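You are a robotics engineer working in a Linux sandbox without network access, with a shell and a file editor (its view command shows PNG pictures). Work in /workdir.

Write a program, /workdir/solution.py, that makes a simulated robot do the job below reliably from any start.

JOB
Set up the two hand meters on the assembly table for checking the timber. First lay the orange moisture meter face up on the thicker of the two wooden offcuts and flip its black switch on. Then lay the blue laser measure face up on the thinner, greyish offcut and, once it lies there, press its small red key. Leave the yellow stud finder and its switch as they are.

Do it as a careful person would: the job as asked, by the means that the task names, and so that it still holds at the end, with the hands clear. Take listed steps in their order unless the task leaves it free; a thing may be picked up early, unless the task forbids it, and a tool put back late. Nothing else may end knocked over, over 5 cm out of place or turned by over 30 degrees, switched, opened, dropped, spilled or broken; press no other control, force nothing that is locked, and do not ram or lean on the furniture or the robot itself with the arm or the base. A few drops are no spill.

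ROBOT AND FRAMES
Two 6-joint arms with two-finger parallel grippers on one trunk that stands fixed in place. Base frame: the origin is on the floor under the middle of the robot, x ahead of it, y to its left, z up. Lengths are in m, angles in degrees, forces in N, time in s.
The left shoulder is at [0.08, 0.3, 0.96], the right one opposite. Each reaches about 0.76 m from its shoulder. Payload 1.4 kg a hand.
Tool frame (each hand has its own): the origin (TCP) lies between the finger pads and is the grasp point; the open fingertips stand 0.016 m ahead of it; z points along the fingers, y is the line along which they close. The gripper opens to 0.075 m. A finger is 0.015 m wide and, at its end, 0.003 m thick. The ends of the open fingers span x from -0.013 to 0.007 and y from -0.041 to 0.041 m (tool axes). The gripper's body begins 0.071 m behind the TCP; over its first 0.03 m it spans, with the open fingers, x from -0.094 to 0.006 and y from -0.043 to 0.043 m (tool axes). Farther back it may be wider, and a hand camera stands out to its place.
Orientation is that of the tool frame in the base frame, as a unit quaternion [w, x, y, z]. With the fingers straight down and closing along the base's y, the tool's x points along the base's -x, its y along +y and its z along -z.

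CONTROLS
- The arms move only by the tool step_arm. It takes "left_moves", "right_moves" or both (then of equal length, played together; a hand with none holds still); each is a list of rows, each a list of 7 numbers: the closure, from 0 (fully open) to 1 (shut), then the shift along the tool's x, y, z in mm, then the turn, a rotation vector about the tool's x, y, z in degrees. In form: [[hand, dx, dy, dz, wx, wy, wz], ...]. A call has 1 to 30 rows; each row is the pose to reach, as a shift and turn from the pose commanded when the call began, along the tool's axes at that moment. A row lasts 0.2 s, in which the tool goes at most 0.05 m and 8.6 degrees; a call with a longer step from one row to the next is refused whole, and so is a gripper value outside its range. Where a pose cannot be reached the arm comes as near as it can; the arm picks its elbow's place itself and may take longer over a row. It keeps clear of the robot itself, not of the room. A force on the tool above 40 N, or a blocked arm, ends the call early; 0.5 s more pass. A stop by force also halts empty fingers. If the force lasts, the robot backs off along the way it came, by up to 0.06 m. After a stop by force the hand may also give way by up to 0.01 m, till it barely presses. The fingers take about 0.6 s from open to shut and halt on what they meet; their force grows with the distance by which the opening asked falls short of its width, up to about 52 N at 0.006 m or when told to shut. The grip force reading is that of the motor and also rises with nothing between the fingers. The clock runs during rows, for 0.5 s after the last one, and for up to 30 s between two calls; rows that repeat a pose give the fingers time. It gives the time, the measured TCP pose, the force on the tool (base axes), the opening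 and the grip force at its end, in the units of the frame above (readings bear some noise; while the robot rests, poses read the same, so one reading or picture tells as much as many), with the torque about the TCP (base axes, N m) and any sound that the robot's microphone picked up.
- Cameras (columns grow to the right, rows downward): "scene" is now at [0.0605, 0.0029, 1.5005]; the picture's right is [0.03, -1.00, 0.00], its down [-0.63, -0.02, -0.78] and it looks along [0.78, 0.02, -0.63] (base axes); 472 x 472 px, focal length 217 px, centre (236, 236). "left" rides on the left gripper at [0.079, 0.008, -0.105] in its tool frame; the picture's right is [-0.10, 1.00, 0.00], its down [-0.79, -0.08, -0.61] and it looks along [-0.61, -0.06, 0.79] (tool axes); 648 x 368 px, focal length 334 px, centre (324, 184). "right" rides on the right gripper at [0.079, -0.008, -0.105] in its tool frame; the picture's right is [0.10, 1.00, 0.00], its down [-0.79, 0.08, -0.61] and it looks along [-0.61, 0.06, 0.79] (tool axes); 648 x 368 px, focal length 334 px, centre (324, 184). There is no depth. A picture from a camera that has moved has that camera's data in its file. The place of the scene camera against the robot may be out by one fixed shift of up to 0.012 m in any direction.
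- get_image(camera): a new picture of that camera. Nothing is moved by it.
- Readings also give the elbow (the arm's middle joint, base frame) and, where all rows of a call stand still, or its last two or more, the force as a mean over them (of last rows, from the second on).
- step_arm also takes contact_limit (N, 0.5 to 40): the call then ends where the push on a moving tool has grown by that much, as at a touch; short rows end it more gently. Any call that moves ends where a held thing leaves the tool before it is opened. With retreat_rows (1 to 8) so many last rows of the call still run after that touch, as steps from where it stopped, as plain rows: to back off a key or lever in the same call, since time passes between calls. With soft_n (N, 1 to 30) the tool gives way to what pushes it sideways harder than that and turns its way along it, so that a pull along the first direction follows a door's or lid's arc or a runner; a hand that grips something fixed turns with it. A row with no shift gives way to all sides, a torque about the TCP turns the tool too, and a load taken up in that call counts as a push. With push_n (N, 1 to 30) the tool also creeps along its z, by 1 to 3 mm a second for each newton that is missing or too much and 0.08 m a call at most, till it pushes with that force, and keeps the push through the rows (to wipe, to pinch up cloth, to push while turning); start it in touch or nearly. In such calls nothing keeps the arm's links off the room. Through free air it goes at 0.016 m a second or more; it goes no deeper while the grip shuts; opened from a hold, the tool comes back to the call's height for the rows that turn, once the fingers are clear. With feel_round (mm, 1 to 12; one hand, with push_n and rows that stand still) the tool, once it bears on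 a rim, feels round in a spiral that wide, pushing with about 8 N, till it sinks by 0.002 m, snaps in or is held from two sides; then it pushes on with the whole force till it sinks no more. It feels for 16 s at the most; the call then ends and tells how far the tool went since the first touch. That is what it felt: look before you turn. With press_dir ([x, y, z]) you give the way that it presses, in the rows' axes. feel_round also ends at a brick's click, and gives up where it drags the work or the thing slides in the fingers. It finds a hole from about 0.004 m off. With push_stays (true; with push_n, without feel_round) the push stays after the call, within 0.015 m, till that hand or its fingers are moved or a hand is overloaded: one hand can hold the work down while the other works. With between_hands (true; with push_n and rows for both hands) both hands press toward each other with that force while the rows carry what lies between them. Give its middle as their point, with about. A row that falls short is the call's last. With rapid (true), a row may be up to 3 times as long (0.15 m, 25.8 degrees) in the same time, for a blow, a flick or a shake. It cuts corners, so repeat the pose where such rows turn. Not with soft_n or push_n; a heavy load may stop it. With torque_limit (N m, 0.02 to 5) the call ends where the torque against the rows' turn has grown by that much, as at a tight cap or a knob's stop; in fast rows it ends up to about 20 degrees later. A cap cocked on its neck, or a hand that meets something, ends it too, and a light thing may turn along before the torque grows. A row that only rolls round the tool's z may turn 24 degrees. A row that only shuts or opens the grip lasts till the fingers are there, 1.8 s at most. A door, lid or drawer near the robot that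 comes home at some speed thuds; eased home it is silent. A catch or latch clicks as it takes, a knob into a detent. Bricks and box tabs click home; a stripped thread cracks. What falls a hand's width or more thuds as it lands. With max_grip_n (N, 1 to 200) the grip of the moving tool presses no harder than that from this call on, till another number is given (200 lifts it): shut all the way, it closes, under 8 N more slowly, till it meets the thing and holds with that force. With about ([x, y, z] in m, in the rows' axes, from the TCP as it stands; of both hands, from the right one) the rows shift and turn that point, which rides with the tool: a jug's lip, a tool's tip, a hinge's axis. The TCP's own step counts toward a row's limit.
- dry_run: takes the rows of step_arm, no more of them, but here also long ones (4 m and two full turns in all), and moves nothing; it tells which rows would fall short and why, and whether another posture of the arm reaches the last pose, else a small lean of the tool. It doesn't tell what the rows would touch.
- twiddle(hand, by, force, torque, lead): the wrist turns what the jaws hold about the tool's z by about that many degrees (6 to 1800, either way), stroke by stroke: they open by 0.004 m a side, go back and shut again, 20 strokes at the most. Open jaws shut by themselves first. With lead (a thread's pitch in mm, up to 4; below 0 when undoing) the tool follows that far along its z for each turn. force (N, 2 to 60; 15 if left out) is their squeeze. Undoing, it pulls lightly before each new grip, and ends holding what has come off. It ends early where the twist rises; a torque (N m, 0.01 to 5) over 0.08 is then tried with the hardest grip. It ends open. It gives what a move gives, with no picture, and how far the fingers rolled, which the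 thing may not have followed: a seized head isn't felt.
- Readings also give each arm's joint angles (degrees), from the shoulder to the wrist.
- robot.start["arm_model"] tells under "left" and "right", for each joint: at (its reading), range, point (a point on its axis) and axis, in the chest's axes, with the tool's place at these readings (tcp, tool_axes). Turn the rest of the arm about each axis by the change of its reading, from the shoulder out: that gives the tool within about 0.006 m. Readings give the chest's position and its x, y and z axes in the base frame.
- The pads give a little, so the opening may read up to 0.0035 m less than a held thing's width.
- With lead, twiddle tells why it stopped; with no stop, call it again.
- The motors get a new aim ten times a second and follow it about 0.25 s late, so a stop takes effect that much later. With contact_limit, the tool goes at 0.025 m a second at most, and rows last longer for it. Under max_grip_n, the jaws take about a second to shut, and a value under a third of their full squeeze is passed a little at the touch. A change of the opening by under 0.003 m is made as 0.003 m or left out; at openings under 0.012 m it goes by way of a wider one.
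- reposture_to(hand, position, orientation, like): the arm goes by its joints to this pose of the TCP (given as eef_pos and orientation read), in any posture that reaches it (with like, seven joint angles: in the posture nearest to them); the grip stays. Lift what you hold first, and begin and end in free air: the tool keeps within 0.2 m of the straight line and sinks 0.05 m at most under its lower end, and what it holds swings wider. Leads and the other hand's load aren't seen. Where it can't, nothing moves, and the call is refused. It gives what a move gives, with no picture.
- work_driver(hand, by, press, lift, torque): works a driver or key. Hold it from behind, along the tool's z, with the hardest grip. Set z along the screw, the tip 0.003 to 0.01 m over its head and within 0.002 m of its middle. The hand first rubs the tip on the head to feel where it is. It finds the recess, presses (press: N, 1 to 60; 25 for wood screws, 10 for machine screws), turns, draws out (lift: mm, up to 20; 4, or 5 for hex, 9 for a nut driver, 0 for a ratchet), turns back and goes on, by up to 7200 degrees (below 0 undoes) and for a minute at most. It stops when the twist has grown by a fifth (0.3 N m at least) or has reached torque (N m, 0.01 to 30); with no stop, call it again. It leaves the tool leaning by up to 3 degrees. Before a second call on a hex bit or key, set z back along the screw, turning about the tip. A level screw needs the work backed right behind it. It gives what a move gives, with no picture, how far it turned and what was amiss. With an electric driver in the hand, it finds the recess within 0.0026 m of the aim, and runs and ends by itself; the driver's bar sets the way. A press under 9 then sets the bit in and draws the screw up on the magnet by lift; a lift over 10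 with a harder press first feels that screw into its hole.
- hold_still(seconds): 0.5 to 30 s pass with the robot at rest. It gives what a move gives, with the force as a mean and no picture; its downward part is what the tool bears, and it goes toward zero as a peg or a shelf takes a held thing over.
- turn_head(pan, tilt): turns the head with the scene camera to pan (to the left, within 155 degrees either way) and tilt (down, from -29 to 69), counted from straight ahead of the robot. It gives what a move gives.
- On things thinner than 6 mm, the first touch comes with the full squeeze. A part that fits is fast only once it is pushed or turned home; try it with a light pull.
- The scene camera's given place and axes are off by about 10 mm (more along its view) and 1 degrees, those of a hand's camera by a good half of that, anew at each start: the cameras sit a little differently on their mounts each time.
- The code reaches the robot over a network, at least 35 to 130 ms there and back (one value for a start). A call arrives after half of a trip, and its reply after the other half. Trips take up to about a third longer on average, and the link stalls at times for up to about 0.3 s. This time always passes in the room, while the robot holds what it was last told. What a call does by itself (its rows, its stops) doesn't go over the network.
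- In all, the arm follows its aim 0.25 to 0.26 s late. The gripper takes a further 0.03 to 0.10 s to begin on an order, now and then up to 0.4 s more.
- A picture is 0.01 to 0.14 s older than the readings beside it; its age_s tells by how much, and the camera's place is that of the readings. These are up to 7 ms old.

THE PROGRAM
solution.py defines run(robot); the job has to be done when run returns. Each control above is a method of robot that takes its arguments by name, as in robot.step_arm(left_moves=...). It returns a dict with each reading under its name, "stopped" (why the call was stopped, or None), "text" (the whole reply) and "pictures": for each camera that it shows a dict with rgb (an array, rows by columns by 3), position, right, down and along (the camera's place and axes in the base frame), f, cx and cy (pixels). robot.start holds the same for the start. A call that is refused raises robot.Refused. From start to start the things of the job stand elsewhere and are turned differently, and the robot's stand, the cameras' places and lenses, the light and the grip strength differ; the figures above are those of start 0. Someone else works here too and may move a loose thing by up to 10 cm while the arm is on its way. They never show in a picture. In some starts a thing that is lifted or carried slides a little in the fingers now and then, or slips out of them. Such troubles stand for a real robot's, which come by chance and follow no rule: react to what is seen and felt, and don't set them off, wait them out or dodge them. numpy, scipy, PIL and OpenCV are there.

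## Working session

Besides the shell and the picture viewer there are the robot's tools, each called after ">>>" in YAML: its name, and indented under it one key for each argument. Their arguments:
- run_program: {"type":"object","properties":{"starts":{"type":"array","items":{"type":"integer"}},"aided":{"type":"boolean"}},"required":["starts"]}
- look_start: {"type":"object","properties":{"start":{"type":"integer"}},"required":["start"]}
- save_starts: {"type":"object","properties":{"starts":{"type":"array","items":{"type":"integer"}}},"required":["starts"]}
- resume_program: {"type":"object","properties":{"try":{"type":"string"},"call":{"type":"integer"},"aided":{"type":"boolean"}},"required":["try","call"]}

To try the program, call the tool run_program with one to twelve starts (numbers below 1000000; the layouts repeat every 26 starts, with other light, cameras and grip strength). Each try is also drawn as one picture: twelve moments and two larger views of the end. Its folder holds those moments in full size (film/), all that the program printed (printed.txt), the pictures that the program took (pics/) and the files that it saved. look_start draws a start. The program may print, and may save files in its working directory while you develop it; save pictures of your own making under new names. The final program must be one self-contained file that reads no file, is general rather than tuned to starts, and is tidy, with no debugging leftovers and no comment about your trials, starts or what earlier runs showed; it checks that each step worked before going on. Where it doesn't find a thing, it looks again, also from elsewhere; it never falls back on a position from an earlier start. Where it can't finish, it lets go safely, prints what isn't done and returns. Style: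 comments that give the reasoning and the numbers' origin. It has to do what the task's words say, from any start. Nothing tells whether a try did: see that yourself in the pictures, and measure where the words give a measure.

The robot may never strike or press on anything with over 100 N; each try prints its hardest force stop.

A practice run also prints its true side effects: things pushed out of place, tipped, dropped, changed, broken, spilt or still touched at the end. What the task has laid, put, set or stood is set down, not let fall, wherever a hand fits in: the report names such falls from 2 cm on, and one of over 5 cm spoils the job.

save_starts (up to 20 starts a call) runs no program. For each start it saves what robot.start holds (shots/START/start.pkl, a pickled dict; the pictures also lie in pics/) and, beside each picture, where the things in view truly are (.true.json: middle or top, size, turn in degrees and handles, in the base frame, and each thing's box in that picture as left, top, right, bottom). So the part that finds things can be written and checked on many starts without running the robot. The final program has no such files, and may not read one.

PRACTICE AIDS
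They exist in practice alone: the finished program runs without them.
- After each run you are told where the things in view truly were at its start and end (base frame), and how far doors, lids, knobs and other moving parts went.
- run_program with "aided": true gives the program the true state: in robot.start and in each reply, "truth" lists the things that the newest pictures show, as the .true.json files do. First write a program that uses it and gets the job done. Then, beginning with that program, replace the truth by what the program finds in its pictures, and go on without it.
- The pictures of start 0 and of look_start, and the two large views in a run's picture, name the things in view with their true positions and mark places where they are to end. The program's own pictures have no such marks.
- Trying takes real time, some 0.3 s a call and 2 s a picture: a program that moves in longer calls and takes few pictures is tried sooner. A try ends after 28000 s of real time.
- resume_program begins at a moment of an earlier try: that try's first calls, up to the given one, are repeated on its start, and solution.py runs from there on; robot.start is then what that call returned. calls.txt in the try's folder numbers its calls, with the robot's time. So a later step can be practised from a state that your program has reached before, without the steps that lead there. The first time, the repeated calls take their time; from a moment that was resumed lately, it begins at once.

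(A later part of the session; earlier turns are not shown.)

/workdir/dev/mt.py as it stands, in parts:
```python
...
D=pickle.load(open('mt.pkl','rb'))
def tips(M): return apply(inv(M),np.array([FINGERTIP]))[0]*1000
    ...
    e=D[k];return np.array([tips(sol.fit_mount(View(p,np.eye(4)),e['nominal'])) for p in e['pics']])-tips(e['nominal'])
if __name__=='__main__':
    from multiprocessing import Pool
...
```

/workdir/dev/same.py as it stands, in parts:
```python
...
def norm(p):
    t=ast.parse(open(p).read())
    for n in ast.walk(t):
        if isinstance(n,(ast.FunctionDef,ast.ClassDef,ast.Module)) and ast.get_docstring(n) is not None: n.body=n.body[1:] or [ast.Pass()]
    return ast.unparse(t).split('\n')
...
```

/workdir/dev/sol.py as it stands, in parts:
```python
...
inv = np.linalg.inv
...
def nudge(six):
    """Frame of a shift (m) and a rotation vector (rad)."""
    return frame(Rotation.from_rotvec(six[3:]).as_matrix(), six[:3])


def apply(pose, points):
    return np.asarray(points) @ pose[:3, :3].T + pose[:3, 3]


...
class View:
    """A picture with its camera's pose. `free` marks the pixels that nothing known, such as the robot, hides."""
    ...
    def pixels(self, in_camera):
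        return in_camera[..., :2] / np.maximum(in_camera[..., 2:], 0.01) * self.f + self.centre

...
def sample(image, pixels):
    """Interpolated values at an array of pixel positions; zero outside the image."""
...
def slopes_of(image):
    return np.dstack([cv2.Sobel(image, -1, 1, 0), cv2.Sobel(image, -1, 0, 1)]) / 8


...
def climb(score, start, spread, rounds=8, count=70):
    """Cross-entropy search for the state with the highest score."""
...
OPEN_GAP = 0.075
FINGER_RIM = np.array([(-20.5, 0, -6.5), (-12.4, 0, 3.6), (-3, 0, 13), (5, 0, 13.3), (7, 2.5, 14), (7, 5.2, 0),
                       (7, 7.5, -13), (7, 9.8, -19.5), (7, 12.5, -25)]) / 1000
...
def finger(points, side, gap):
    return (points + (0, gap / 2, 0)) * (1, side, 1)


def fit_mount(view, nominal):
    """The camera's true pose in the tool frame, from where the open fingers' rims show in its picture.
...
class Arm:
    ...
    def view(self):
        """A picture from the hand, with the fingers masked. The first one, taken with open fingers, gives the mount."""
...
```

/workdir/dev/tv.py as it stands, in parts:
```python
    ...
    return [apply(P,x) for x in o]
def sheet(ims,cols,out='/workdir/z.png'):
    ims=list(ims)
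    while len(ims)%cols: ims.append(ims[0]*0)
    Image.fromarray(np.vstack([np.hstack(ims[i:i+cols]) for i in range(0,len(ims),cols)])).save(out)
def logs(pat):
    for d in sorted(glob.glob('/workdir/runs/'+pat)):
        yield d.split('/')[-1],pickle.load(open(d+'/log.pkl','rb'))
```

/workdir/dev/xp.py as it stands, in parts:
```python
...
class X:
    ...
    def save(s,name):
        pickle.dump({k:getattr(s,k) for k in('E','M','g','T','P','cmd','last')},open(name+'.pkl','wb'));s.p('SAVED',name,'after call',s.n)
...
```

```bash
cd /workdir/dev && sed -n 1,330p p4.py
```

```text
# ---------------------------------------------------------------- moving an arm

METER_WEIGHT = 1.7  # N, as a meter loads the arm
GIVE = 0.0075       # m that the outstretched arm sinks for each newton, from the joints' stiffness


class Setback(Exception):
    """A step did not go as expected; the robot draws back and looks at the table afresh."""


class Arm:
    """One arm. The poses that it takes and gives are true ones, that is, corrected for the error of its readings."""

    def __init__(self, robot, hand):
        self.robot, self.hand, self.reply = robot, hand, robot.start
        self.aim, self.aim_known = self.reading(), True  # the pose last commanded, from which the next rows count
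        self.error = np.eye(4)                           # the true tool frame in the one that is read
        self.mount = None                                # the camera in the true tool frame
        self.opening, self.lift = OPEN_GAP, 0.0          # the gap and the upward pull (N) last commanded
        self.parked = False

    def reading(self):
        w, x, y, z = self.reply[f"{self.hand}_orientation"]
        return frame(Rotation.from_quat([x, y, z, w]).as_matrix(), self.reply[f"{self.hand}_eef_pos"])

    def pose(self):
        return self.reading() @ self.error

    def gap(self):
        return self.reply[f"{self.hand}_finger_gap"]

    def miss(self, target):
        return np.linalg.norm((self.pose() - target)[:3, 3])

    def angles(self, pose):
        return joints(self.hand, pose @ inv(self.error))[0]

    def strain(self, poses):
        return strain(self.hand, poses @ inv(self.error))

    def bearing(self, point):
        """Direction of the point from the shoulder."""
        return np.degrees(np.arctan2(*(point - shoulder(self.hand))[1::-1]))

    def play(self, aims):
        """Send the aims as rows, within the limits of 0.05 m, 8.6 degrees and 30 rows; returns what the replies said."""
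        poses = []
        for aim in aims:
            poses += line(poses[-1] if poses else self.aim, aim, 0.045, 8.0)
        said = ""
        for first in range(0, len(poses), 30):
            batch = poses[first:first + 30]
            steps = np.array([difference(self.aim, pose) for pose in batch])
            rows = np.c_[np.full(len(batch), 1 - self.opening / OPEN_GAP), 1000 * steps[:, :3], np.degrees(steps[:, 3:])]
            self.reply = self.robot.step_arm(**{f"{self.hand}_moves": rows.tolist()})
            self.aim, self.parked = batch[-1], False
            said += self.reply["text"]
            if self.reply["stopped"] or "out of reach" in self.reply["text"]:
                self.aim, self.lift, self.aim_known = self.reading(), 0.0, False
                raise Setback(self.reply["stopped"] or f"the {self.hand} arm fell short")
        return said

    def follow(self, path, lift=0.0):
        """Go through the poses, a row each, and end pulling upward with `lift` newtons.

        Friction holds each joint short of its aim, so a joint that has more than 0.1 degrees (0.0017 rad) to go is
        aimed beyond by its play. The force readings are too rough to press by; but the joints are springs, so a
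        known force comes from aiming off by its torques over their stiffness.
        """
        now, aims = joints(self.hand, self.reading())[0], []
        for pose, force in zip(path, np.linspace(self.lift, lift, len(path) + 1)[1:]):
            wanted = self.angles(pose)
            aim = wanted + PLAY * np.clip((wanted - now) / 0.0017, -1, 1)
            now = np.clip(now, aim - PLAY, aim + PLAY)
            heights = np.array([tool_at(self.hand, wanted + 1e-4 * unit)[2, 3] for unit in np.eye(6)])
            aim += force * (heights - tool_at(self.hand, wanted)[2, 3]) / 1e-4 / STIFFNESS
            # The aim must itself be a pose that the arm can take: elbow not straight, wrist short of its stops.
            aim[2], aim[3:] = max(aim[2], FOREARM_BEND + 0.12), aim[3:].clip(-WRIST_RANGE - 0.06, WRIST_RANGE + 0.06)
            aims.append(tool_at(self.hand, aim))
        self.lift = lift
        return self.play(aims + aims[-1:])

    def go(self, *stops, step=0.03, degrees=5.5, lift=0.0):
        """Move through the stops along straight lines."""
        path = [self.pose()]
        for stop in stops:
            path += line(path[-1], stop, step, degrees)
        return self.follow(path[1:], lift)

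    def arc(self, start, end):
        """Poses from start to end with all joints turning evenly, which never leaves their range."""
        a, b = self.angles(start), self.angles(end)
        count = max(len(line(start, end, 0.035, 6.0)), 2)
        return [tool_at(self.hand, a + (b - a) * k / count) @ self.error for k in range(1, count + 1)]

    def folded(self, pose):
        """Waiting pose in the same direction as the given one, 0.16 m above the table and short of its edge."""
        swing = np.degrees(self.angles(pose)[0])
        return tool(shoulder(self.hand) + turn("z", swing) @ (0.31, 0, 0.10), swing, 20)

    def travel(self, target, boxes):
        """Move through free air to the target, arching over the things as far as need be."""
        start = self.pose()
        lead = self.arc(start, self.folded(target)) if self.parked else []
        start, options = (lead or [start])[-1], []
        for rise in (0, 0.03, 0.06):
            stops = [raised(start, rise), raised(target, rise)]
            stops = [start] + [stop for stop in stops if rise and np.isfinite(self.strain(stop))] + [target]
            path = [pose for a, b in zip(stops, stops[1:]) for pose in self.arc(a, b)]
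            # Room counts up to 0.012 m; beyond that the lowest arch wins.
            options.append((min(hand_clearance(np.array(path), self.opening, boxes).min(), 0.012) - 0.03 * rise, path))
        self.follow(lead + max(options, key=lambda option: option[0])[1])

    def set_opening(self, opening):
        self.opening = opening
        self.play([self.aim] * 2)

    def anchor(self, pose):
        """Name a pose outright. Rows only count from the last aim, which is unknown once a call has ended early."""
        x, y, z, w = Rotation.from_matrix(pose[:3, :3]).as_quat()
        try:
            self.reply = self.robot.reposture_to(hand=self.hand, position=pose[:3, 3].tolist(), orientation=[w, x, y, z],
                                                 like=list(self.reply[f"{self.hand}_joint angles"]))
        except self.robot.Refused:
            return
        if not self.reply["stopped"]:
            self.aim, self.aim_known = pose, True

    def park(self, boxes):
        """Swing the arm out to its side, clear of the table and of the head camera's view."""
        if self.parked:
            return
        side = HANDS[self.hand]
        if self.pose()[2, 3] < TABLE_Z:  # hanging in front of the table: come up well short of its edge
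            self.go(tool((0.31, 0.3 * side, 1.0), 0, 0), step=0.04)
        else:
            self.travel(self.folded(self.pose()), boxes)
        self.opening, rest = OPEN_GAP, tool((0.24, 0.47 * side, 1.0), 45 * side, 0)
        self.follow(self.arc(self.pose(), rest))
        if not self.aim_known or self.miss(rest) > 0.02:
            self.anchor(rest @ inv(self.error))
        self.parked = True

    def view(self):
        """A picture from the hand, with the fingers masked. The first one, taken with open fingers, gives the mount."""
        picture = self.robot.get_image(camera=self.hand)["pictures"][self.hand]
        if self.mount is None:
            view = View(picture, camera_frame(picture))
            self.mount = fit_mount(view, inv(self.reading()) @ view.pose)
        view = View(picture, self.pose() @ self.mount)
        for points in (finger(FINGER_HULL, -1, self.gap()), finger(FINGER_HULL, 1, self.gap()), PALM):
            view.cover(apply(self.pose(), points), 3)
        view.classify()
        return view

    def silhouette(self):
        """Point clouds that enclose the hand, the forearm and the upper arm."""
        ball = rounded_box((0.12, 0.12, 0.12), 0.06, 0)
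        wrist, elbow = apply(self.pose(), -WRIST_TO_TCP) + ball, self.reply[f"{self.hand}_elbow"] + ball
        hand = apply(self.pose(), np.vstack([finger_points(self.gap()), HAND_POINTS]))
        return [np.vstack(pair) for pair in ((hand, wrist), (wrist, elbow), (elbow, shoulder(self.hand) + ball))]

    def level(self, meter, pose, height):
        """Take the error of the readings from a meter that was seen in this pose and must lie flat at this height.

        Returns the meter's pose as it follows from the new error. The readings are out by 6 degrees or so at
        the most, which makes 0.017 m from wrist to fingertips. If they would have to be out by 1.4 times that,
        the meter leans on something, and all stays as it was.
        """
        reading = self.reading()
        raw = reading @ inv(self.pose()) @ pose
        axis = 1 + np.argmax(np.abs(raw[2, 1:3]))  # its face or, if it has fallen over, a side is up
        tilt = np.cross(raw[:3, axis] * np.sign(raw[2, axis]), UP)
        if np.linalg.norm(tilt) > np.radians(8.5):
            return pose
        change = about(reading[:3, 3], Rotation.from_rotvec(tilt).as_matrix())
        rise = height - apply(change @ raw, meter.hull)[:, 2].min()
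        if abs(rise) > 0.024:
            return pose
        change = shifted(change, rise * UP)
        self.error = inv(reading) @ change @ reading
        return change @ raw

    def withdraw(self, distance=APPROACH):
        self.go(backed(self.pose(), distance), step=0.018)

    def relax(self):
        """Take the push off, so that the arm does not spring when the fingers open."""
        self.follow([self.pose()] * 3)


# ---------------------------------------------------------------- the job

HEAD_POSES = (3, 48), (-22, 48), (28, 48)  # pan and tilt toward the middle of the work area, then to either side
OVERRUN = 4.0     # the lever is led this far beyond its stop, to make up for the give of wrist and pads
HOLD_DOWN = 8.0   # N; the lever is stiff enough to tip the light meter over unless that is pressed onto the wood
KEY_PUSH = 7.0    # N on top of what aiming past the key's top gives; enough for its spring, and harmless to the meter
DIGITS = 0.06     # the least contrast of digits on the display; a blank one shows only the camera's grain
ROUNDS = 24       # an undisturbed job needs five to seven
SETBACKS = 6      # so many in a row, and the job is given up


def on_top(pose, base_pose, margin):
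    """Whether the middle of a meter lies over the offcut, at least the margin inside its rim."""
    return (np.abs(apply(inv(base_pose), pose[:3, 3])[:2]) < OFFCUT_HALF - margin).all()


def lifted(view, pose, offcut):
    """Where a meter that seems to lie on the table is, if in truth it lies as high as the offcut's top."""
    middle = apply(pose, 0.02 * UP)  # of what shows of it, which is mostly its face
    return shifted(pose, view.along_ray(middle, middle[2] + offcut.height))


class Job:
    def __init__(self, robot):
        self.robot = robot
        self.arms = [Arm(robot, hand) for hand in HANDS]
        self.world, self.portraits = {}, {}  # each thing's pose, and each offcut's portrait
        self.scene_shift = np.zeros(3)       # how far the head camera's places differ from a hand camera's
        self.front = None                    # x of the nearest thing as first found: the table reaches at least so far
        self.view = None                     # the newest picture from a hand in which a meter was measured
        self.operated, self.key_tried = set(), False
        self.setbacks = 0                    # in a row

    # ---- seeing

    def scene_view(self):
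        picture = self.robot.get_image(camera="scene")["pictures"]["scene"]
        view = View(picture, shifted(camera_frame(picture), self.scene_shift))
        for arm in self.arms:
            for points in arm.silhouette():
                view.cover(points, 1)
        view.classify()
        return view

    def overviews(self):
        """Pictures of the work area: from the head, turned several ways, then from each hand."""
        for pan, tilt in HEAD_POSES:
            self.robot.turn_head(pan=pan, tilt=tilt)
            yield self.scene_view(), True
        for arm in self.arms:
            side = HANDS[arm.hand]
            arm.travel(tool((0.37, 0.22 * side, 1.06), -25 * side, 20), obstacles(self.world))
            view = arm.view()
            arm.park(obstacles(self.world))
            yield view, False

    def spot_offcut(self, view, name, meters, found):
        """An offcut is searched for once and then followed by its portrait, which works with a meter on it, too.

        Bare, it matches its portrait by 0.6 or more; a meter hides and shades so much that a third of that may be
        left. In a search a patch of table scores up to about 0.3, and the bar is lowered if nothing else is found.
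        """
        offcut, lost = OFFCUTS[name], True
        if name in self.portraits:
            pose, match = follow_offcut(view, offcut, self.world[name], *self.portraits[name])
            loaded = any(on_top(lifted(view, meter, offcut), pose, 0.0) for meter in meters)
            lost = match < (0.1 if loaded else 0.25)
        if lost:
            pose, quality = find_offcut(view, offcut)
            taken = any(on_top(pose, found[other], -0.03) for other in OFFCUTS if other in found)
            if taken or quality < 0.34 - 0.04 * min(self.setbacks, 2):
                return
        if pose is not self.world.get(name):
            self.portraits[name] = portrait(view, offcut, pose)
        found[name] = self.world[name] = pose

    def spot(self, view, from_head, found):
        """Add what this picture shows to the things found so far."""
        meters = {name: find_meter(view, METERS[name], TABLE_Z, 0.002, WORK_MIDDLE, WORK_SPREAD) for name in BASES}
        meters = {name: pose for name, pose in meters.items() if pose is not None}
        for name, pose in meters.items():
            view.cover(apply(pose, METERS[name].hull), 2)
        for name in (THIN, THICK):
            if from_head and name not in found:
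                self.spot_offcut(view, name, meters.values(), found)
        if THICK not in found or THIN not in found:
            return
        # One picture does not tell height: a meter that would lie over an offcut at that offcut's height is on it.
        for name, pose in meters.items():
            for base, offcut in OFFCUTS.items():
                if on_top(lifted(view, pose, offcut), found[base], 0.0):
                    meters[name] = lifted(view, pose, offcut)
            found.setdefault(name, meters[name])
        # These two matter only as obstacles. The stud finder is in the way only between the offcuts, and looking
        # nowhere else keeps the yellow dust cloth from passing for it.
        if from_head:
            right, left = sorted(found[base][1, 3] for base in OFFCUTS)
            finder = find_meter(view, METERS[FINDER], TABLE_Z, 0.002, (WORK_MIDDLE[0], (left + right) / 2),
                                (WORK_SPREAD[0], (left - right) / 2 + 0.02))
            for name, pose in ((FINDER, finder), (DETECTOR, find_detector(view, found[THICK][:3, 3]))):
                if pose is not None:
                    found.setdefault(name, pose)

    def survey(self):
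        """Find everything afresh, with both arms out of the way."""
        for arm in self.arms:
            arm.park(obstacles(self.world))
        found = {}
        for view, from_head in self.overviews():
            self.spot(view, from_head, found)
            missing = [name for name in (THICK, THIN, MOISTURE, LASER) if name not in found]
            if not missing:
                break
        else:
            raise Setback(f"the {missing[0]} is not in sight")
        self.world = found
        if self.front is None:
            corners = lattice([-1, 1], [-1, 1], [0])
            self.front = min(apply(pose, corners * half)[:, 0].min() for pose, half in obstacles(found))

    def look(self, arm, name, measure, tolerance):
        """Measure the meter from the hand, and shift the whole scene to agree with what this hand sees.

        A shift within the tolerance is put down to the cameras' error; a larger one means that the meter was moved.
        """
        view, meter, expected, error = arm.view(), METERS[name], self.world[name], arm.error
        seen = measure(view, meter, expected)
        if seen is None:
            raise Setback(f"the {name} is not where it was seen before")
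        floors = TABLE_Z + np.array([0] + [offcut.height for offcut in OFFCUTS.values()])
        pose = arm.level(meter, seen, floors[np.argmin(np.abs(floors - apply(expected, meter.hull)[:, 2].min()))])
        view.pose = pose @ inv(seen) @ view.pose
        shift = (apply(pose, meter.middle) - apply(expected, meter.middle)) * (1, 1, 0)
        if np.linalg.norm(shift) > tolerance:
            arm.error = error
            raise Setback(f"the {name} has been moved")
        self.view, self.world[name] = view, pose
```

```bash
cd /workdir/dev && sed -n 330,621p p4.py; cat dbg.py; cat rec.py
```

```text
        self.view, self.world[name] = view, pose
        if abs(pose[2, 3] - expected[2, 3]) < 0.005 and pose[2, 2] > 0.999:  # it lies as the head camera supposed
            self.scene_shift += shift
            self.front += shift[0]
            for other in self.world.keys() - {name}:
                self.world[other] = shifted(self.world[other], shift)

    def come_up(self, arm, name):
        """Look at the whole meter from the hand.

        Head and hand can disagree by 0.05 m, mostly through the readings' tilt. If the shift is larger and a fresh
        survey does not cure it, it is their error after all, so the tolerance widens with each setback.
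        """
        arm.opening = OPEN_GAP
        arm.travel(look_pose(self.world, name, arm), obstacles(self.world))
        self.look(arm, name, survey_meter, 0.055 + 0.025 * self.setbacks)

    def line_up(self, arm, name, local):
        """Bring the tool to a pose in the meter's frame, measuring the meter again from there.

        The readings' error changes with posture, so only a look from close by is good to a few millimetres.
        A miss of up to 0.006 m is made up on the way in.
        """
        arm.travel(self.world[name] @ local, obstacles(self.world))
        for _ in range(3):
            self.look(arm, name, track_meter, 0.02)
            if arm.miss(self.world[name] @ local) < 0.006:
                break
            arm.go(self.world[name] @ local, step=0.015)
        if arm.miss(self.world[name] @ local) > 0.015:
            raise Setback(f"the arm cannot line up with the {name}")

    # ---- moving a meter

    def pick(self, arm, name, route):
        """Come down round the meter and close on it. Asking for 0.009 m less than its width gives the full squeeze."""
        arm.opening = route.opening
        self.line_up(arm, name, backed(route.pick, APPROACH))
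        target = self.world[name] @ route.pick
        arm.go(backed(target, 0.04), target, step=0.014)
        if arm.miss(target) > 0.01:
            raise Setback(f"the fingers did not come down round the {name}")
        arm.set_opening(route.width - 0.009)
        if not -0.004 < arm.gap() - route.width < 0.008:
            raise Setback(f"the fingers did not get the {name}")

    def check_hold(self, arm, name):
        """Empty fingers close to the gap that they were told."""
        if arm.gap() < arm.opening + 0.003:
            raise Setback(f"the {name} slipped out")

    def hover(self, arm, name, start, end, grip):
        """Carry the meter from its place at the tool pose `start` to just over its place at `end`."""
        path = carry_path(self.world, name, arm, start, end, grip)
        if path is None:
            raise Setback(f"the arm cannot lift the {name} high enough")
        (up, over), load = path, METER_WEIGHT
        for _ in range(3):  # friction may hold the loaded arm low; pull harder until it is really up
            arm.go(up, step=0.015, lift=load)
            self.check_hold(arm, name)
            sag = up[2, 3] - arm.pose()[2, 3]
            if sag < 0.006:
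                break
            load += sag / GIVE
        if sag > HEADROOM / 2:
            raise Setback(f"the {name} did not come up")
        arm.go(over, step=0.02, degrees=4, lift=load)
        self.check_hold(arm, name)

    def touch_down(self, arm, name, end):
        """Let the meter down and press it on lightly; returns whether it rests at the height of its place.

        Aimed 0.008 m lower and relieved of the load, the hand would sink about 0.015 m through free air. If it stays
        nearly the thin offcut's thickness too high, something else is in the way.
        """
        arm.go(end, step=0.005, lift=METER_WEIGHT)
        self.check_hold(arm, name)
        arm.follow([shifted(end, -0.002 * k * UP) for k in (1, 2, 3, 4)], lift=-1.2)
        return -0.012 < arm.pose()[2, 3] - end[2, 3] < 0.017

    def release(self, arm):
        arm.relax()
        arm.set_opening(min(arm.gap() + 0.018, OPEN_GAP))
        arm.withdraw()

    def lay_on_offcut(self, arm, name, end, grip):
        """Touch down on the offcut if it is still under the hovering meter; returns whether it was.

        It may have been moved since the survey. Two clear long edges in the hand's picture settle that. If they
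        do not show, the meter itself feels for wood 0.028 m to either side of its place, a little more than half
        its width, so that it is never let go on a rim.
        """
        base = self.world[BASES[name]]
        view = arm.view()
        view.cover(apply(arm.pose() @ inv(grip), METERS[name].hull), 8)
        shift, strength = check_offcut(view, OFFCUTS[BASES[name]], base)
        if strength > 0.55:
            return self.touch_down(arm, name, shifted(end, shift))
        start = end
        for side in (-1, 1):
            beside = shifted(end, 0.028 * side * base[:3, 1])
            if can_deliver(self.world, name, arm, start, beside, grip):
                self.hover(arm, name, start, beside, grip)
                if not self.touch_down(arm, name, beside):
                    return False
                start = beside
        self.hover(arm, name, start, end, grip)
        return self.touch_down(arm, name, end)

    def lay_aside(self, arm, name, end, grip):
        """Touch down on the table, well away from the offcut, which may lie 0.1 m to any side of where it was.

        That, half the offcut's width and room for the meter make 0.18 m. With the hand empty, the next survey
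        can see where the offcut has gone.
        """
        base = BASES[name]
        pose, _ = follow_offcut(self.scene_view(), OFFCUTS[base], self.world[base], *self.portraits[base])
        spots, costs = table_spots({**self.world, base: pose}, name, self.front)
        costs += ((0.18 - np.abs(apply(inv(self.world[base]), spots[:, :3, 3])[:, 1])).clip(0) / 0.03) ** 2
        for _ in range(3):
            start = shifted(arm.pose(), max(end[2, 3] - arm.pose()[2, 3], 0) * UP)
            spot = best_goal(self.world, name, arm, start, grip, spots, costs)
            if spot is None:
                break
            end = spot @ grip
            self.hover(arm, name, start, end, grip)
            if self.touch_down(arm, name, end):
                return
            costs[np.linalg.norm((spots - spot)[:, :2, 3], axis=1) < 0.06] = np.inf
        raise Setback(f"there is no free place for the {name}")

    def relocate(self, arm, name, route):
        """Carry the meter along its route and set it down."""
        base, grip = BASES[name], route.grip
        on_base = inv(self.world[base]) @ route.goal  # the looks while picking shift the scene, and the goal with it
        self.pick(arm, name, route)
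        goal = self.world[base] @ on_base
        end = goal @ grip
        self.hover(arm, name, self.world[name] @ route.pick, end, grip)
        if not (self.lay_on_offcut(arm, name, end, grip) if on_top(goal, self.world[base], 0)
                else self.touch_down(arm, name, end)):
            self.lay_aside(arm, name, end, grip)
        self.world[name] = arm.pose() @ inv(grip)
        self.release(arm)

    # ---- working the controls

    def work_lever(self, arm, heading, lean):
        """Pinch the lever, press the meter down through it and turn the hand about the hinge.

        A push against the lever would only slide the meter along. The hand cannot tilt through the whole throw of 50
        degrees, so it goes in strokes of up to 30, where it can between tilts of 24 and 54 degrees.
        """
        tilts = pinch_range(self.world, arm, heading)
        if len(tilts) < 2:
            raise Setback("the switch is out of reach")
        low = max(tilts[0], min(24, tilts[-1] - 30))
        longest = min(tilts[-1] - low, 30)
        self.line_up(arm, MOISTURE, backed(pinch(heading, low + 3, 0), 0.05))
        meter, clear = self.world[MOISTURE], 0.034  # an opening that leaves 0.01 m on either side of the lever
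        count = int(np.ceil((LEVER_THROW + OVERRUN - lean) / longest))
        for left in range(count, 0, -1):
            stroke = min((LEVER_THROW + OVERRUN - lean) / left, longest + 1)
            start = meter @ pinch(heading, low + stroke if heading == 0 else low, lean)
            arm.opening = clear
            if left == count:
                arm.go(backed(start, 0.035), step=0.015, degrees=4)
            arm.go(start, step=0.01, degrees=4)
            arm.set_opening(0.006)  # 0.0076 m less than the lever's width: the full squeeze
            if abs(arm.gap() - LEVER_SIZE[1]) > 0.004:
                raise Setback("the fingers did not get the switch")
            held = inv(meter) @ arm.pose()
            arm.follow([meter @ held] * 3, lift=-HOLD_DOWN)
            angles = np.linspace(0, stroke, int(stroke / 2.5) + 2)[1:]
            arm.follow([meter @ about(LEVER_PIVOT, turn("y", angle)) @ held for angle in angles], lift=-HOLD_DOWN)
            lean += np.degrees(Rotation.from_matrix((inv(meter) @ arm.pose() @ inv(held))[:3, :3]).as_rotvec()[1])
            arm.relax()
            arm.set_opening(clear)
        arm.withdraw(0.04)

    def flip_switch(self, arm, heading):
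        """Work the lever until it is seen at its far stop.

        A picture tells its lean to about 2 degrees. Short strokes lose a little each, so a second pass may be needed.
        If it seems slightly short even after a third, the picture is at fault and not the lever.
        """
        lean = lever_lean(self.view, self.world[MOISTURE])
        for _ in range(3):
            if lean < LEVER_THROW - 2:
                self.work_lever(arm, heading, lean)
                self.come_up(arm, MOISTURE)
                lean = lever_lean(self.view, self.world[MOISTURE])
        if lean < LEVER_THROW - 7:
            raise Setback("the switch did not go over")
        self.operated.add(MOISTURE)

    def press_key(self, arm, local):
        """Press the key with the shut fingertips; a click or digits on the display show that it took.

        It is not pressed again if an interrupted try has already lit the display.
        """
        if not (self.key_tried and digit_contrast(self.view, METERS[LASER], self.world[LASER]) > DIGITS):
            self.line_up(arm, LASER, backed(local, 0.05))
            arm.opening = 0.0
            arm.go(self.world[LASER] @ shifted(local, 0.012 * UP), step=0.012)
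            self.look(arm, LASER, track_meter, 0.02)  # a last look from just above, as the key is only 0.018 m across
            target, self.key_tried = self.world[LASER] @ local, True
            said = arm.go(shifted(target, 0.01 * UP), target, step=0.004)
            said += arm.follow([shifted(target, -0.003 * UP)] * 6, lift=-KEY_PUSH)
            arm.follow([target] * 3 + [shifted(target, 0.006 * UP)])
            arm.withdraw()
            self.come_up(arm, LASER)
            if "click" not in said and digit_contrast(self.view, METERS[LASER], self.world[LASER]) < DIGITS:
                raise Setback("the key did not take")
        self.operated.add(LASER)

    # ---- the order of things

    def laid(self, name):
        """Whether the meter lies face up on its offcut, level within 6 degrees.

        While its control is still to be worked, that has to be well over the wood too, or the push would tip it.
        """
        pose, base = self.world[name], self.world[BASES[name]]
        control = pose @ frame(pos=LEVER_PIVOT if name == MOISTURE else KEY_TOP)
        level = pose[2, 2] > 0.995 and abs(pose[2, 3] - TABLE_Z - OFFCUTS[BASES[name]].height) < 0.008
        if name in self.operated:
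            return level and on_top(pose, base, 0.005)
        return level and on_top(pose, base, 0.015) and on_top(control, base, 0.01)

    def next_move(self, name, movers):
        """The arm for the meter's next move and a function that makes it, or None."""
        if self.laid(name):
            planner, work = (plan_switch, self.flip_switch) if name == MOISTURE else (plan_key, self.press_key)
            plan = planner(self.world, movers)
            if plan:
                return plan[0], partial(work, *plan)
            if planner(self.world, self.arms):  # the other hand can work it where it lies
                return None
        route = plan_move(self.world, name, self.front, self.arms, movers)
        return route and (route.arm, partial(self.relocate, route.arm, name, route))

    def advance(self, name):
        """Make the meter's next move, planned again once the hand that is to make it has had its own look."""
        move = self.next_move(name, self.arms)
        nearest = min(self.arms, key=lambda arm: abs(arm.bearing(self.world[name][:3, 3])))
        for arm in sorted(self.arms, key=lambda arm: arm is not (move[0] if move else nearest)):
            self.come_up(arm, name)
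            move = self.next_move(name, [arm])
            if move:
                return move[1]()
            arm.park(obstacles(self.world))
        raise Setback(f"no hand can reach the {name}")

    def let_go(self):
        """Set down whatever a hand still holds, and draw the hands back."""
        for arm in self.arms:
            pose = arm.pose()
            if arm.gap() > arm.opening + 0.003:
                if arm.gap() > 0.02:  # a meter, not the lever; the soft arm yields if the meter lands early
                    arm.go(shifted(pose, (TABLE_Z + GRIP_HEIGHT - pose[2, 3]) * UP), step=0.005)
                self.release(arm)
            elif not arm.parked and TABLE_Z < pose[2, 3] < 1.0:
                arm.withdraw()

    def undone(self):
        """The meters that are not yet set up, in the order that the job asks for."""
        return [name for name in BASES if not (name in self.operated and self.laid(name))]


def run(robot):
    job = Job(robot)
    for _ in range(ROUNDS):
        try:
            job.let_go()
            job.survey()
            if not job.undone():
                return
            job.advance(job.undone()[0])
            job.setbacks = 0
        except (Setback, robot.Refused) as setback:
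            print(f"Setback: {setback}.")
            job.setbacks += 1
            if job.setbacks == SETBACKS:
                break
    for step in (job.let_go, job.survey):
        try:
            step()
        except (Setback, robot.Refused) as setback:
            print(f"While stopping: {setback}.")
    for name in job.undone():
        print(f"Not done: the {name} is not set up on the {BASES[name]}.")


# ======== development logging ========
import pickle as _pk, time as _tm, traceback as _tb
np.set_printoptions(precision=1, suppress=True, linewidth=200)
_LOG = open("log.txt", "w"); _REC = []; _TR = {}; _N = [0]; _J = []
_NM = {'moisture meter': MOISTURE, 'laser measure': LASER, 'stud finder': FINDER, 'stud offcut': THICK, 'floor plank offcut': THIN, 'smoke detector': DETECTOR}
def _p(*a): print(*a, file=_LOG, flush=True)
def _tr(n):
    t = _TR.get(n)
    return '' if t is None else 'T[%.3f %.3f %.3f y%.0f t%s]' % (*t['centre'], wrap((t.get('yaw') or 0) + (0 if 'offcut' in n else 90)), t.get('tilt'))
def _ps(P): return '(%.3f %.3f %.3f y%.0f up %.0f)' % (*P[:3, 3], yaw_of(P), np.degrees(np.arccos(np.clip(P[2, 2], -1, 1))))
class _R:
    def __init__(s, r): s.r = r; s.start = r.start; s.Refused = r.Refused
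    def __getattr__(s, k):
        def f(**kw):
            r = getattr(s.r, k)(**kw); _N[0] += 1; st = None
            if k == 'get_image':
                for t in r.get('truth') or []: _TR[_NM.get(t['name'], t['name'])] = t
                j = _J[0]; a = {x.hand: x for x in j.arms}.get(kw['camera'])
                st = dict(world=dict(j.world), shift=j.scene_shift.copy(), who=[x.name for x in _tb.extract_stack()[-7:-1]], arm=a and dict(pose=a.pose(), mount=a.mount, gap=a.gap(), reading=a.reading()))
            _REC.append((_N[0], k, kw, r, st))
            snd = [l.strip() for l in r['text'].split('\n') if 'heard' in l]
            if r.get('stopped') or snd: _p('      !!', _N[0], r.get('stopped'), snd)
            return r
        return f
def _wrap(cls, name, after=None, before=None):
    g = globals()[name] if cls is None else getattr(cls, name)
    def f(*a, **k):
        if before: before(*a, **k)
        r = g(*a, **k)
        if after: after(r, *a, **k)
        return r
    if cls is None: globals()[name] = f
    else: setattr(cls, name, f)
def _fol(r, s, path, lift=0.0):
    m = s.pose(); d = (m - path[-1])[:3, 3] * 1000
    _p('      #%d %s %s n%d lift %.1f miss' % (_N[0], s.hand[0], _tb.extract_stack()[-3].name + '<' + _tb.extract_stack()[-4].name, len(path), lift), d, 'D %.3f gap %.1f' % (joints(s.hand, s.reading())[1], s.gap() * 1000))
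_wrap(Arm, 'follow', _fol)
_wrap(Arm, 'set_opening', lambda r, s, o: _p('      #%d grip %.0f -> %.1f' % (_N[0], o * 1000, s.gap() * 1000)))
_wrap(Job, 'survey', lambda r, s: _p('SURVEY #%d shift' % _N[0], s.scene_shift * 1000, *['\n   %s %s %s' % (n[:5], _ps(P), _tr(n)) for n, P in s.world.items()]))
def _rt(r, *a, **k):
    if r is None: return _p('  plan None')
    _p('  plan cost %.1f' % r.cost, r.arm.hand, 'grip', r.grip[:3, 3] * 1000, 'tilt %.0f lean %.0f' % (np.degrees(np.arcsin(r.grip[0, 2])), np.degrees(np.arcsin(np.clip(r.grip[2, 1], -1, 1)))), 'skew %.0f open %.0f goal' % (np.degrees(np.linalg.norm(difference(r.pick, r.grip)[3:])), r.opening * 1000), _ps(r.goal))
_wrap(None, 'plan_move', _rt)
_wrap(None, 'refine_meter', lambda r, *a, **k: _p('    fit #%d q %.2f seen %.2f' % (_N[0], r[1], r[2]), _ps(r[0])))
_wrap(None, 'find_offcut', lambda r, *a, **k: _p('    offcut q %.2f' % r[1], _ps(r[0])))
_wrap(None, 'follow_offcut', lambda r, v, o, P, *a, **k: _p('    follow q %.2f' % r[1], (r[0] - P)[:2, 3] * 1000))
_wrap(None, 'check_offcut', lambda r, v, o, P: _p('    CHECK #%d q %.2f' % (_N[0], r[1]), r[0][:2] * 1000, _ps(P), _tr(THICK if o.height > .03 else THIN)))
_wrap(None, 'digit_contrast', lambda r, *a: _p('  DIGITS %.2f' % r))
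_wrap(None, 'lever_lean', lambda r, *a, **k: _p('  LEVER', r, _TR.get(MOISTURE, {}).get('now'), _TR.get('moisture meter switch', {}).get('now')))
_wrap(Job, 'look', lambda r, s, a, n, *x, **k: _p('    look', _ps(s.world[n]), _tr(n), 'E', (a.pose() - a.reading())[:3, 3] * 1000, Rotation.from_matrix(a.pose()[:3, :3] @ a.reading()[:3, :3].T).as_rotvec(degrees=True)))
_wrap(Arm, 'anchor', lambda r, s, P: _p('      ANCHOR #%d' % _N[0], s.aim_known, (s.reading() - P)[:3, 3] * 1000))
def _si(s, m): Exception.__init__(s, m); _p('SETBACK #%d' % _N[0], m, _tr(MOISTURE), _tr(LASER))
Setback.__init__ = _si
_wrap(Job, '__init__', lambda r, s, *a: _J.append(s))
for _n in ('pick', 'touch_down', 'lay_aside', 'work_lever', 'press_key'): _wrap(Job, _n, None, lambda *a, _n=_n, **k: _p('  >>', _n))
_run = run
def run(robot):
    t = _tm.process_time()
    try: _run(_R(robot))
    finally:
        _p('END cpu %.0f' % (_tm.process_time() - t)); _pk.dump((robot.start, _REC), open('rec.pkl', 'wb'))
from sol import *
import pickle,glob,sys,time
from tv import objT,draw,sheet
from PIL import Image
np.set_printoptions(precision=3,suppress=True,linewidth=170)
NM={'moisture meter':MOISTURE,'laser measure':LASER,'stud finder':FINDER,'stud offcut':THICK,'floor plank offcut':THIN,'smoke detector':DETECTOR}
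def pics(pat):
    for d in sorted(glob.glob('/workdir/runs/'+pat)):
        try: start,R=pickle.load(open(d+'/rec.pkl','rb'))
        except FileNotFoundError: continue
        tr={}
        for n,k,kw,r,st in R:
            if k=='get_image':
                tr=dict(tr);tr.update({NM.get(t['name'],t['name']):t for t in r.get('truth') or []})
                yield dict(run=d.split('/')[-1],n=n,cam=kw['camera'],pic=r['pictures'][kw['camera']],tr=tr,**st)
def mkview(e):
    if e['cam']=='scene': v=View(e['pic'],shifted(camera_frame(e['pic']),e['shift']))
    else:
        a=e['arm'];M=a['mount']
        if M is None:
            v=View(e['pic'],camera_frame(e['pic']));M=fit_mount(v,inv(a['reading'])@v.pose)
        v=View(e['pic'],a['pose']@M)
        for p in(finger(FINGER_HULL,-1,a['gap']),finger(FINGER_HULL,1,a['gap']),PALM): v.cover(apply(a['pose'],p),3)
    v.classify();return v
def up(im): return np.ascontiguousarray(im[::-1,::-1])
```

```bash
cd /workdir/dev && cat > t57.py <<'E'
from mt import *
R=pickle.load(open('mt1.pkl','rb'))
ims=[]
for e,r in zip(D,R):
    d=np.linalg.norm(r-np.median(r,0),axis=1)
    for k in np.where(d>6)[0]:
        if k>0 or len(ims)%3==0:
            p=e['pics'][k];v=View(p,np.eye(4));M=sol.fit_mount(v,e['nominal'])
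            kk=int(np.argmin(d));M2=sol.fit_mount(View(e['pics'][kk],np.eye(4)),e['nominal'])
            im=p['rgb'].copy()
            for MM,c in((M,(255,0,0)),(M2,(0,255,0))):
                for s in(-1,1):
                    cv2.polylines(im,[v.pixels(apply(inv(MM),finger(FINGER_RIM,s,OPEN_GAP))).round().astype(np.int32)],False,c,1)
            cv2.putText(im,'%s %s %d %.0f'%(e['run'],e['hand'],k,d[k]),(5,20),0,.6,(255,0,255),2)
            ims.append(im);print(e['run'],e['hand'],k,d.round(1))
ims=ims[:8]
while len(ims)%2: ims.append(ims[0]*0)
Image.fromarray(np.vstack([np.hstack(ims[i:i+2]) for i in range(0,len(ims),2)])).save('/workdir/z.png')
E
python3 t57.py
```

```text
023_start218 left 0 [15.7  0.8  1.3  2.5  1.7  0.   2.4]
029_start239 left 2 [0.3 0.2 7.  0.1 0.1 0.1]
030_start243 right 1 [0.8 7.7 0.5 0.2 0.9 0.7 0.2]
030_start244 left 0 [16.4 14.1  1.9  0.3  0.8  0.9  1.2]
030_start244 left 1 [16.4 14.1  1.9  0.3  0.8  0.9  1.2]
030_start249 right 3 [0.1 0.4 0.8 9.2 1.3]
030_start250 right 6 [ 0.1  0.3  2.1  0.1  2.8  1.1 15.7]
```

View /workdir/z.png

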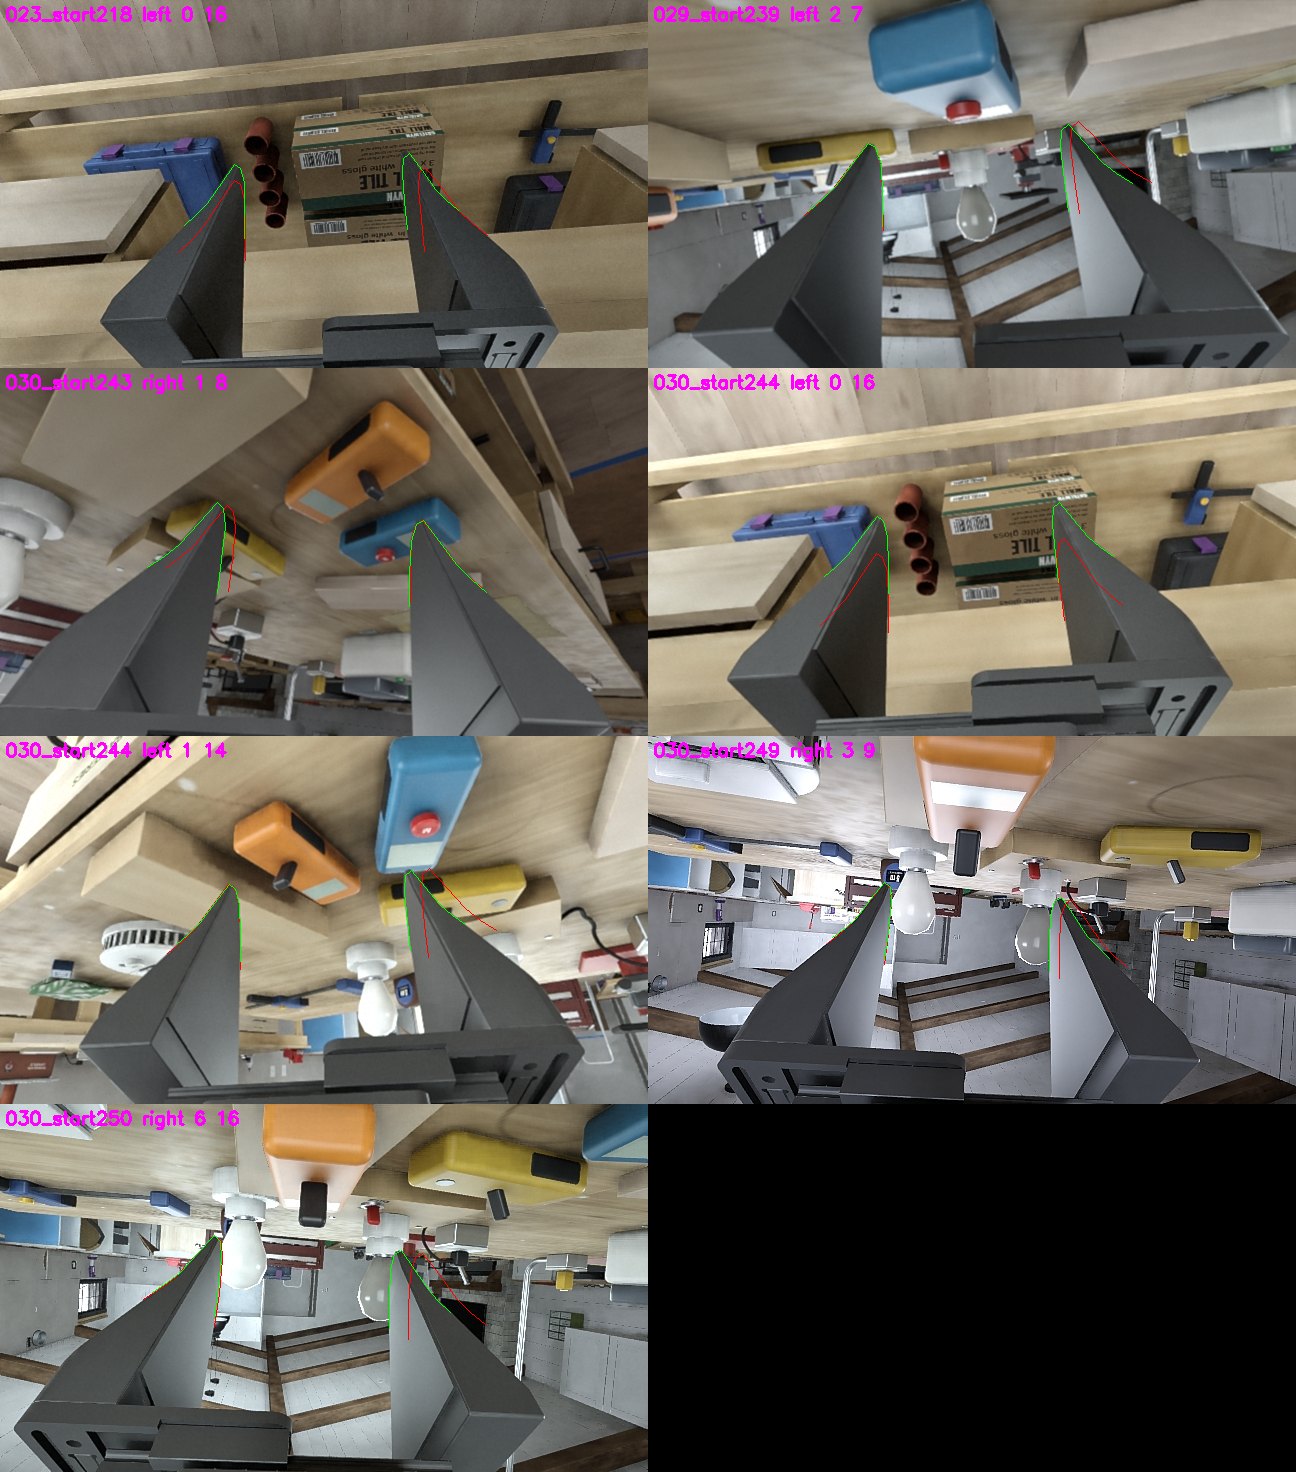

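```bash
cd /workdir/dev && cat > t58.py <<'E'
from mt import *
cv2.setNumThreads(1)
def edges(view):
    s=slopes_of(cv2.GaussianBlur(view.logs.mean(2),(0,0),1.0))
    return s/np.sqrt(0.1**2+(s**2).sum(2,keepdims=True))
def fit(view,slopes,nominal,wmin=.5,K=4):
    points, normals = [], []
    for side in (-1, 1):
        rim = finger(FINGER_RIM, side, OPEN_GAP)
        pixels = view.pixels(apply(inv(nominal), rim))
        for a, b, pa, pb in zip(rim, rim[1:], pixels, pixels[1:]):
            normal = np.array([pb[1] - pa[1], pa[0] - pb[0]]) / np.linalg.norm(pb - pa)
            normal *= np.sign(normal @ (pa - pixels.mean(0)))
            points += [a + (b - a) * t for t in (0.1, 0.3, 0.5, 0.7, 0.9)]
            normals += [normal] * 5
    points, normals = apply(inv(nominal), points), np.array(normals)
    def score(states):
        turned = points + np.cross(states[:, None, 3:], points)
        rise = (sample(slopes, view.pixels(turned + states[:, None, :3])) * normals).sum(2).reshape(len(states),2,-1).mean(2)
        return (1-wmin)*rise.mean(1)+wmin*rise.min(1) - 0.002 * ((states / ([0.004, 0.004, 0.008] + [0.008] * 3)) ** 2).sum(1)
    across, depth = np.arange(-0.016, 0.0161, 0.0008), np.arange(-0.026, 0.0261, 0.002)
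    starts=[]
    for d in depth:
        g=np.stack(np.meshgrid(across,across,d,0,0,0),-1).reshape(-1,6);s=score(g);starts.append((s.max(),g[s.argmax()]))
    starts.sort(key=lambda e:-e[0])
    state,q=max((climb(score, s, [0.0004, 0.0004, 0.001, 0.002, 0.002, 0.004], rounds=12, count=140) for _,s in starts[:K]),key=lambda e:e[1])
    return nominal @ inv(nudge(state)),q
def one(k):
    e=D[k];V=[View(p,np.eye(4)) for p in e['pics']];S=[edges(v) for v in V];N=e['nominal']
    f=lambda idx,**kw:(lambda r:np.r_[tips(r[0])-tips(N),r[1]])(fit(V[0],np.mean([S[i] for i in idx],0),N,**kw))
    return dict(all=f(range(len(V))),s=f([0]),a=f([1]),sa=f([0,1]),a1=f([1],K=1),a0=f([1],wmin=0),sab=f(range(min(3,len(V)))),last=f([-1]),slast=f([0,-1]))
if __name__=='__main__':
    from multiprocessing import Pool
    t=time.time();R=Pool(2).map(one,range(len(D)));pickle.dump(R,open('mt2.pkl','wb'));print(time.time()-t)
    R1=pickle.load(open('mt1.pkl','rb'))
    for k in R[0]:
        d=np.array([np.linalg.norm(r[k][:3]-(r['all'][:3] if k!='all' else np.median(r1,0))) for r,r1 in zip(R,R1)])
        print(k,np.percentile(d,[50,80,95,100]),'q',np.percentile([r[k][3] for r in R],[0,5,50]),[(D[i]['run'][-3:],D[i]['hand'][0],d[i].round(1),R[i][k][3].round(2)) for i in np.where(d>3)[0]])
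E
timeout 570 python3 t58.py
```

```text
273.0894203186035
all [0.205 0.401 0.621 0.933] q [0.458 0.502 0.682] []
s [ 0.904  2.02   8.921 27.626] q [0.256 0.364 0.604] [('204', 'l', np.float64(3.8), np.float64(0.5)), ('212', 'l', np.float64(3.1), np.float64(0.46)), ('218', 'l', np.float64(15.3), np.float64(0.29)), ('219', 'l', np.float64(5.5), np.float64(0.48)), ('222', 'l', np.float64(27.6), np.float64(0.42)), ('223', 'l', np.float64(11.8), np.float64(0.47)), ('233', 'l', np.float64(3.7), np.float64(0.51)), ('233', 'l', np.float64(3.4), np.float64(0.51)), ('234', 'l', np.float64(27.6), np.float64(0.46)), ('241', 'l', np.float64(3.9), np.float64(0.53)), ('246', 'l', np.float64(14.8), np.float64(0.51))]
a [0.377 0.665 1.704 8.62 ] q [0.271 0.465 0.716] [('243', 'r', np.float64(8.6), np.float64(0.27))]
sa [0.52  0.84  1.307 3.59 ] q [0.294 0.415 0.635] [('219', 'l', np.float64(3.6), np.float64(0.52))]
a1 [0.386 0.649 1.711 8.684] q [0.27  0.465 0.715] [('243', 'r', np.float64(8.7), np.float64(0.27))]
a0 [0.379 0.616 1.759 8.49 ] q [0.324 0.487 0.738] [('243', 'r', np.float64(8.5), np.float64(0.32))]
sab [0.375 0.621 0.895 1.404] q [0.328 0.475 0.647] []
last [0.446 0.899 1.47  8.038] q [0.361 0.501 0.763] [('219', 'r', np.float64(3.9), np.float64(0.47)), ('241', 'r', np.float64(3.5), np.float64(0.69)), ('250', 'r', np.float64(8.0), np.float64(0.36))]
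slast [0.354 0.658 1.337 2.401] q [0.387 0.501 0.651] []
```

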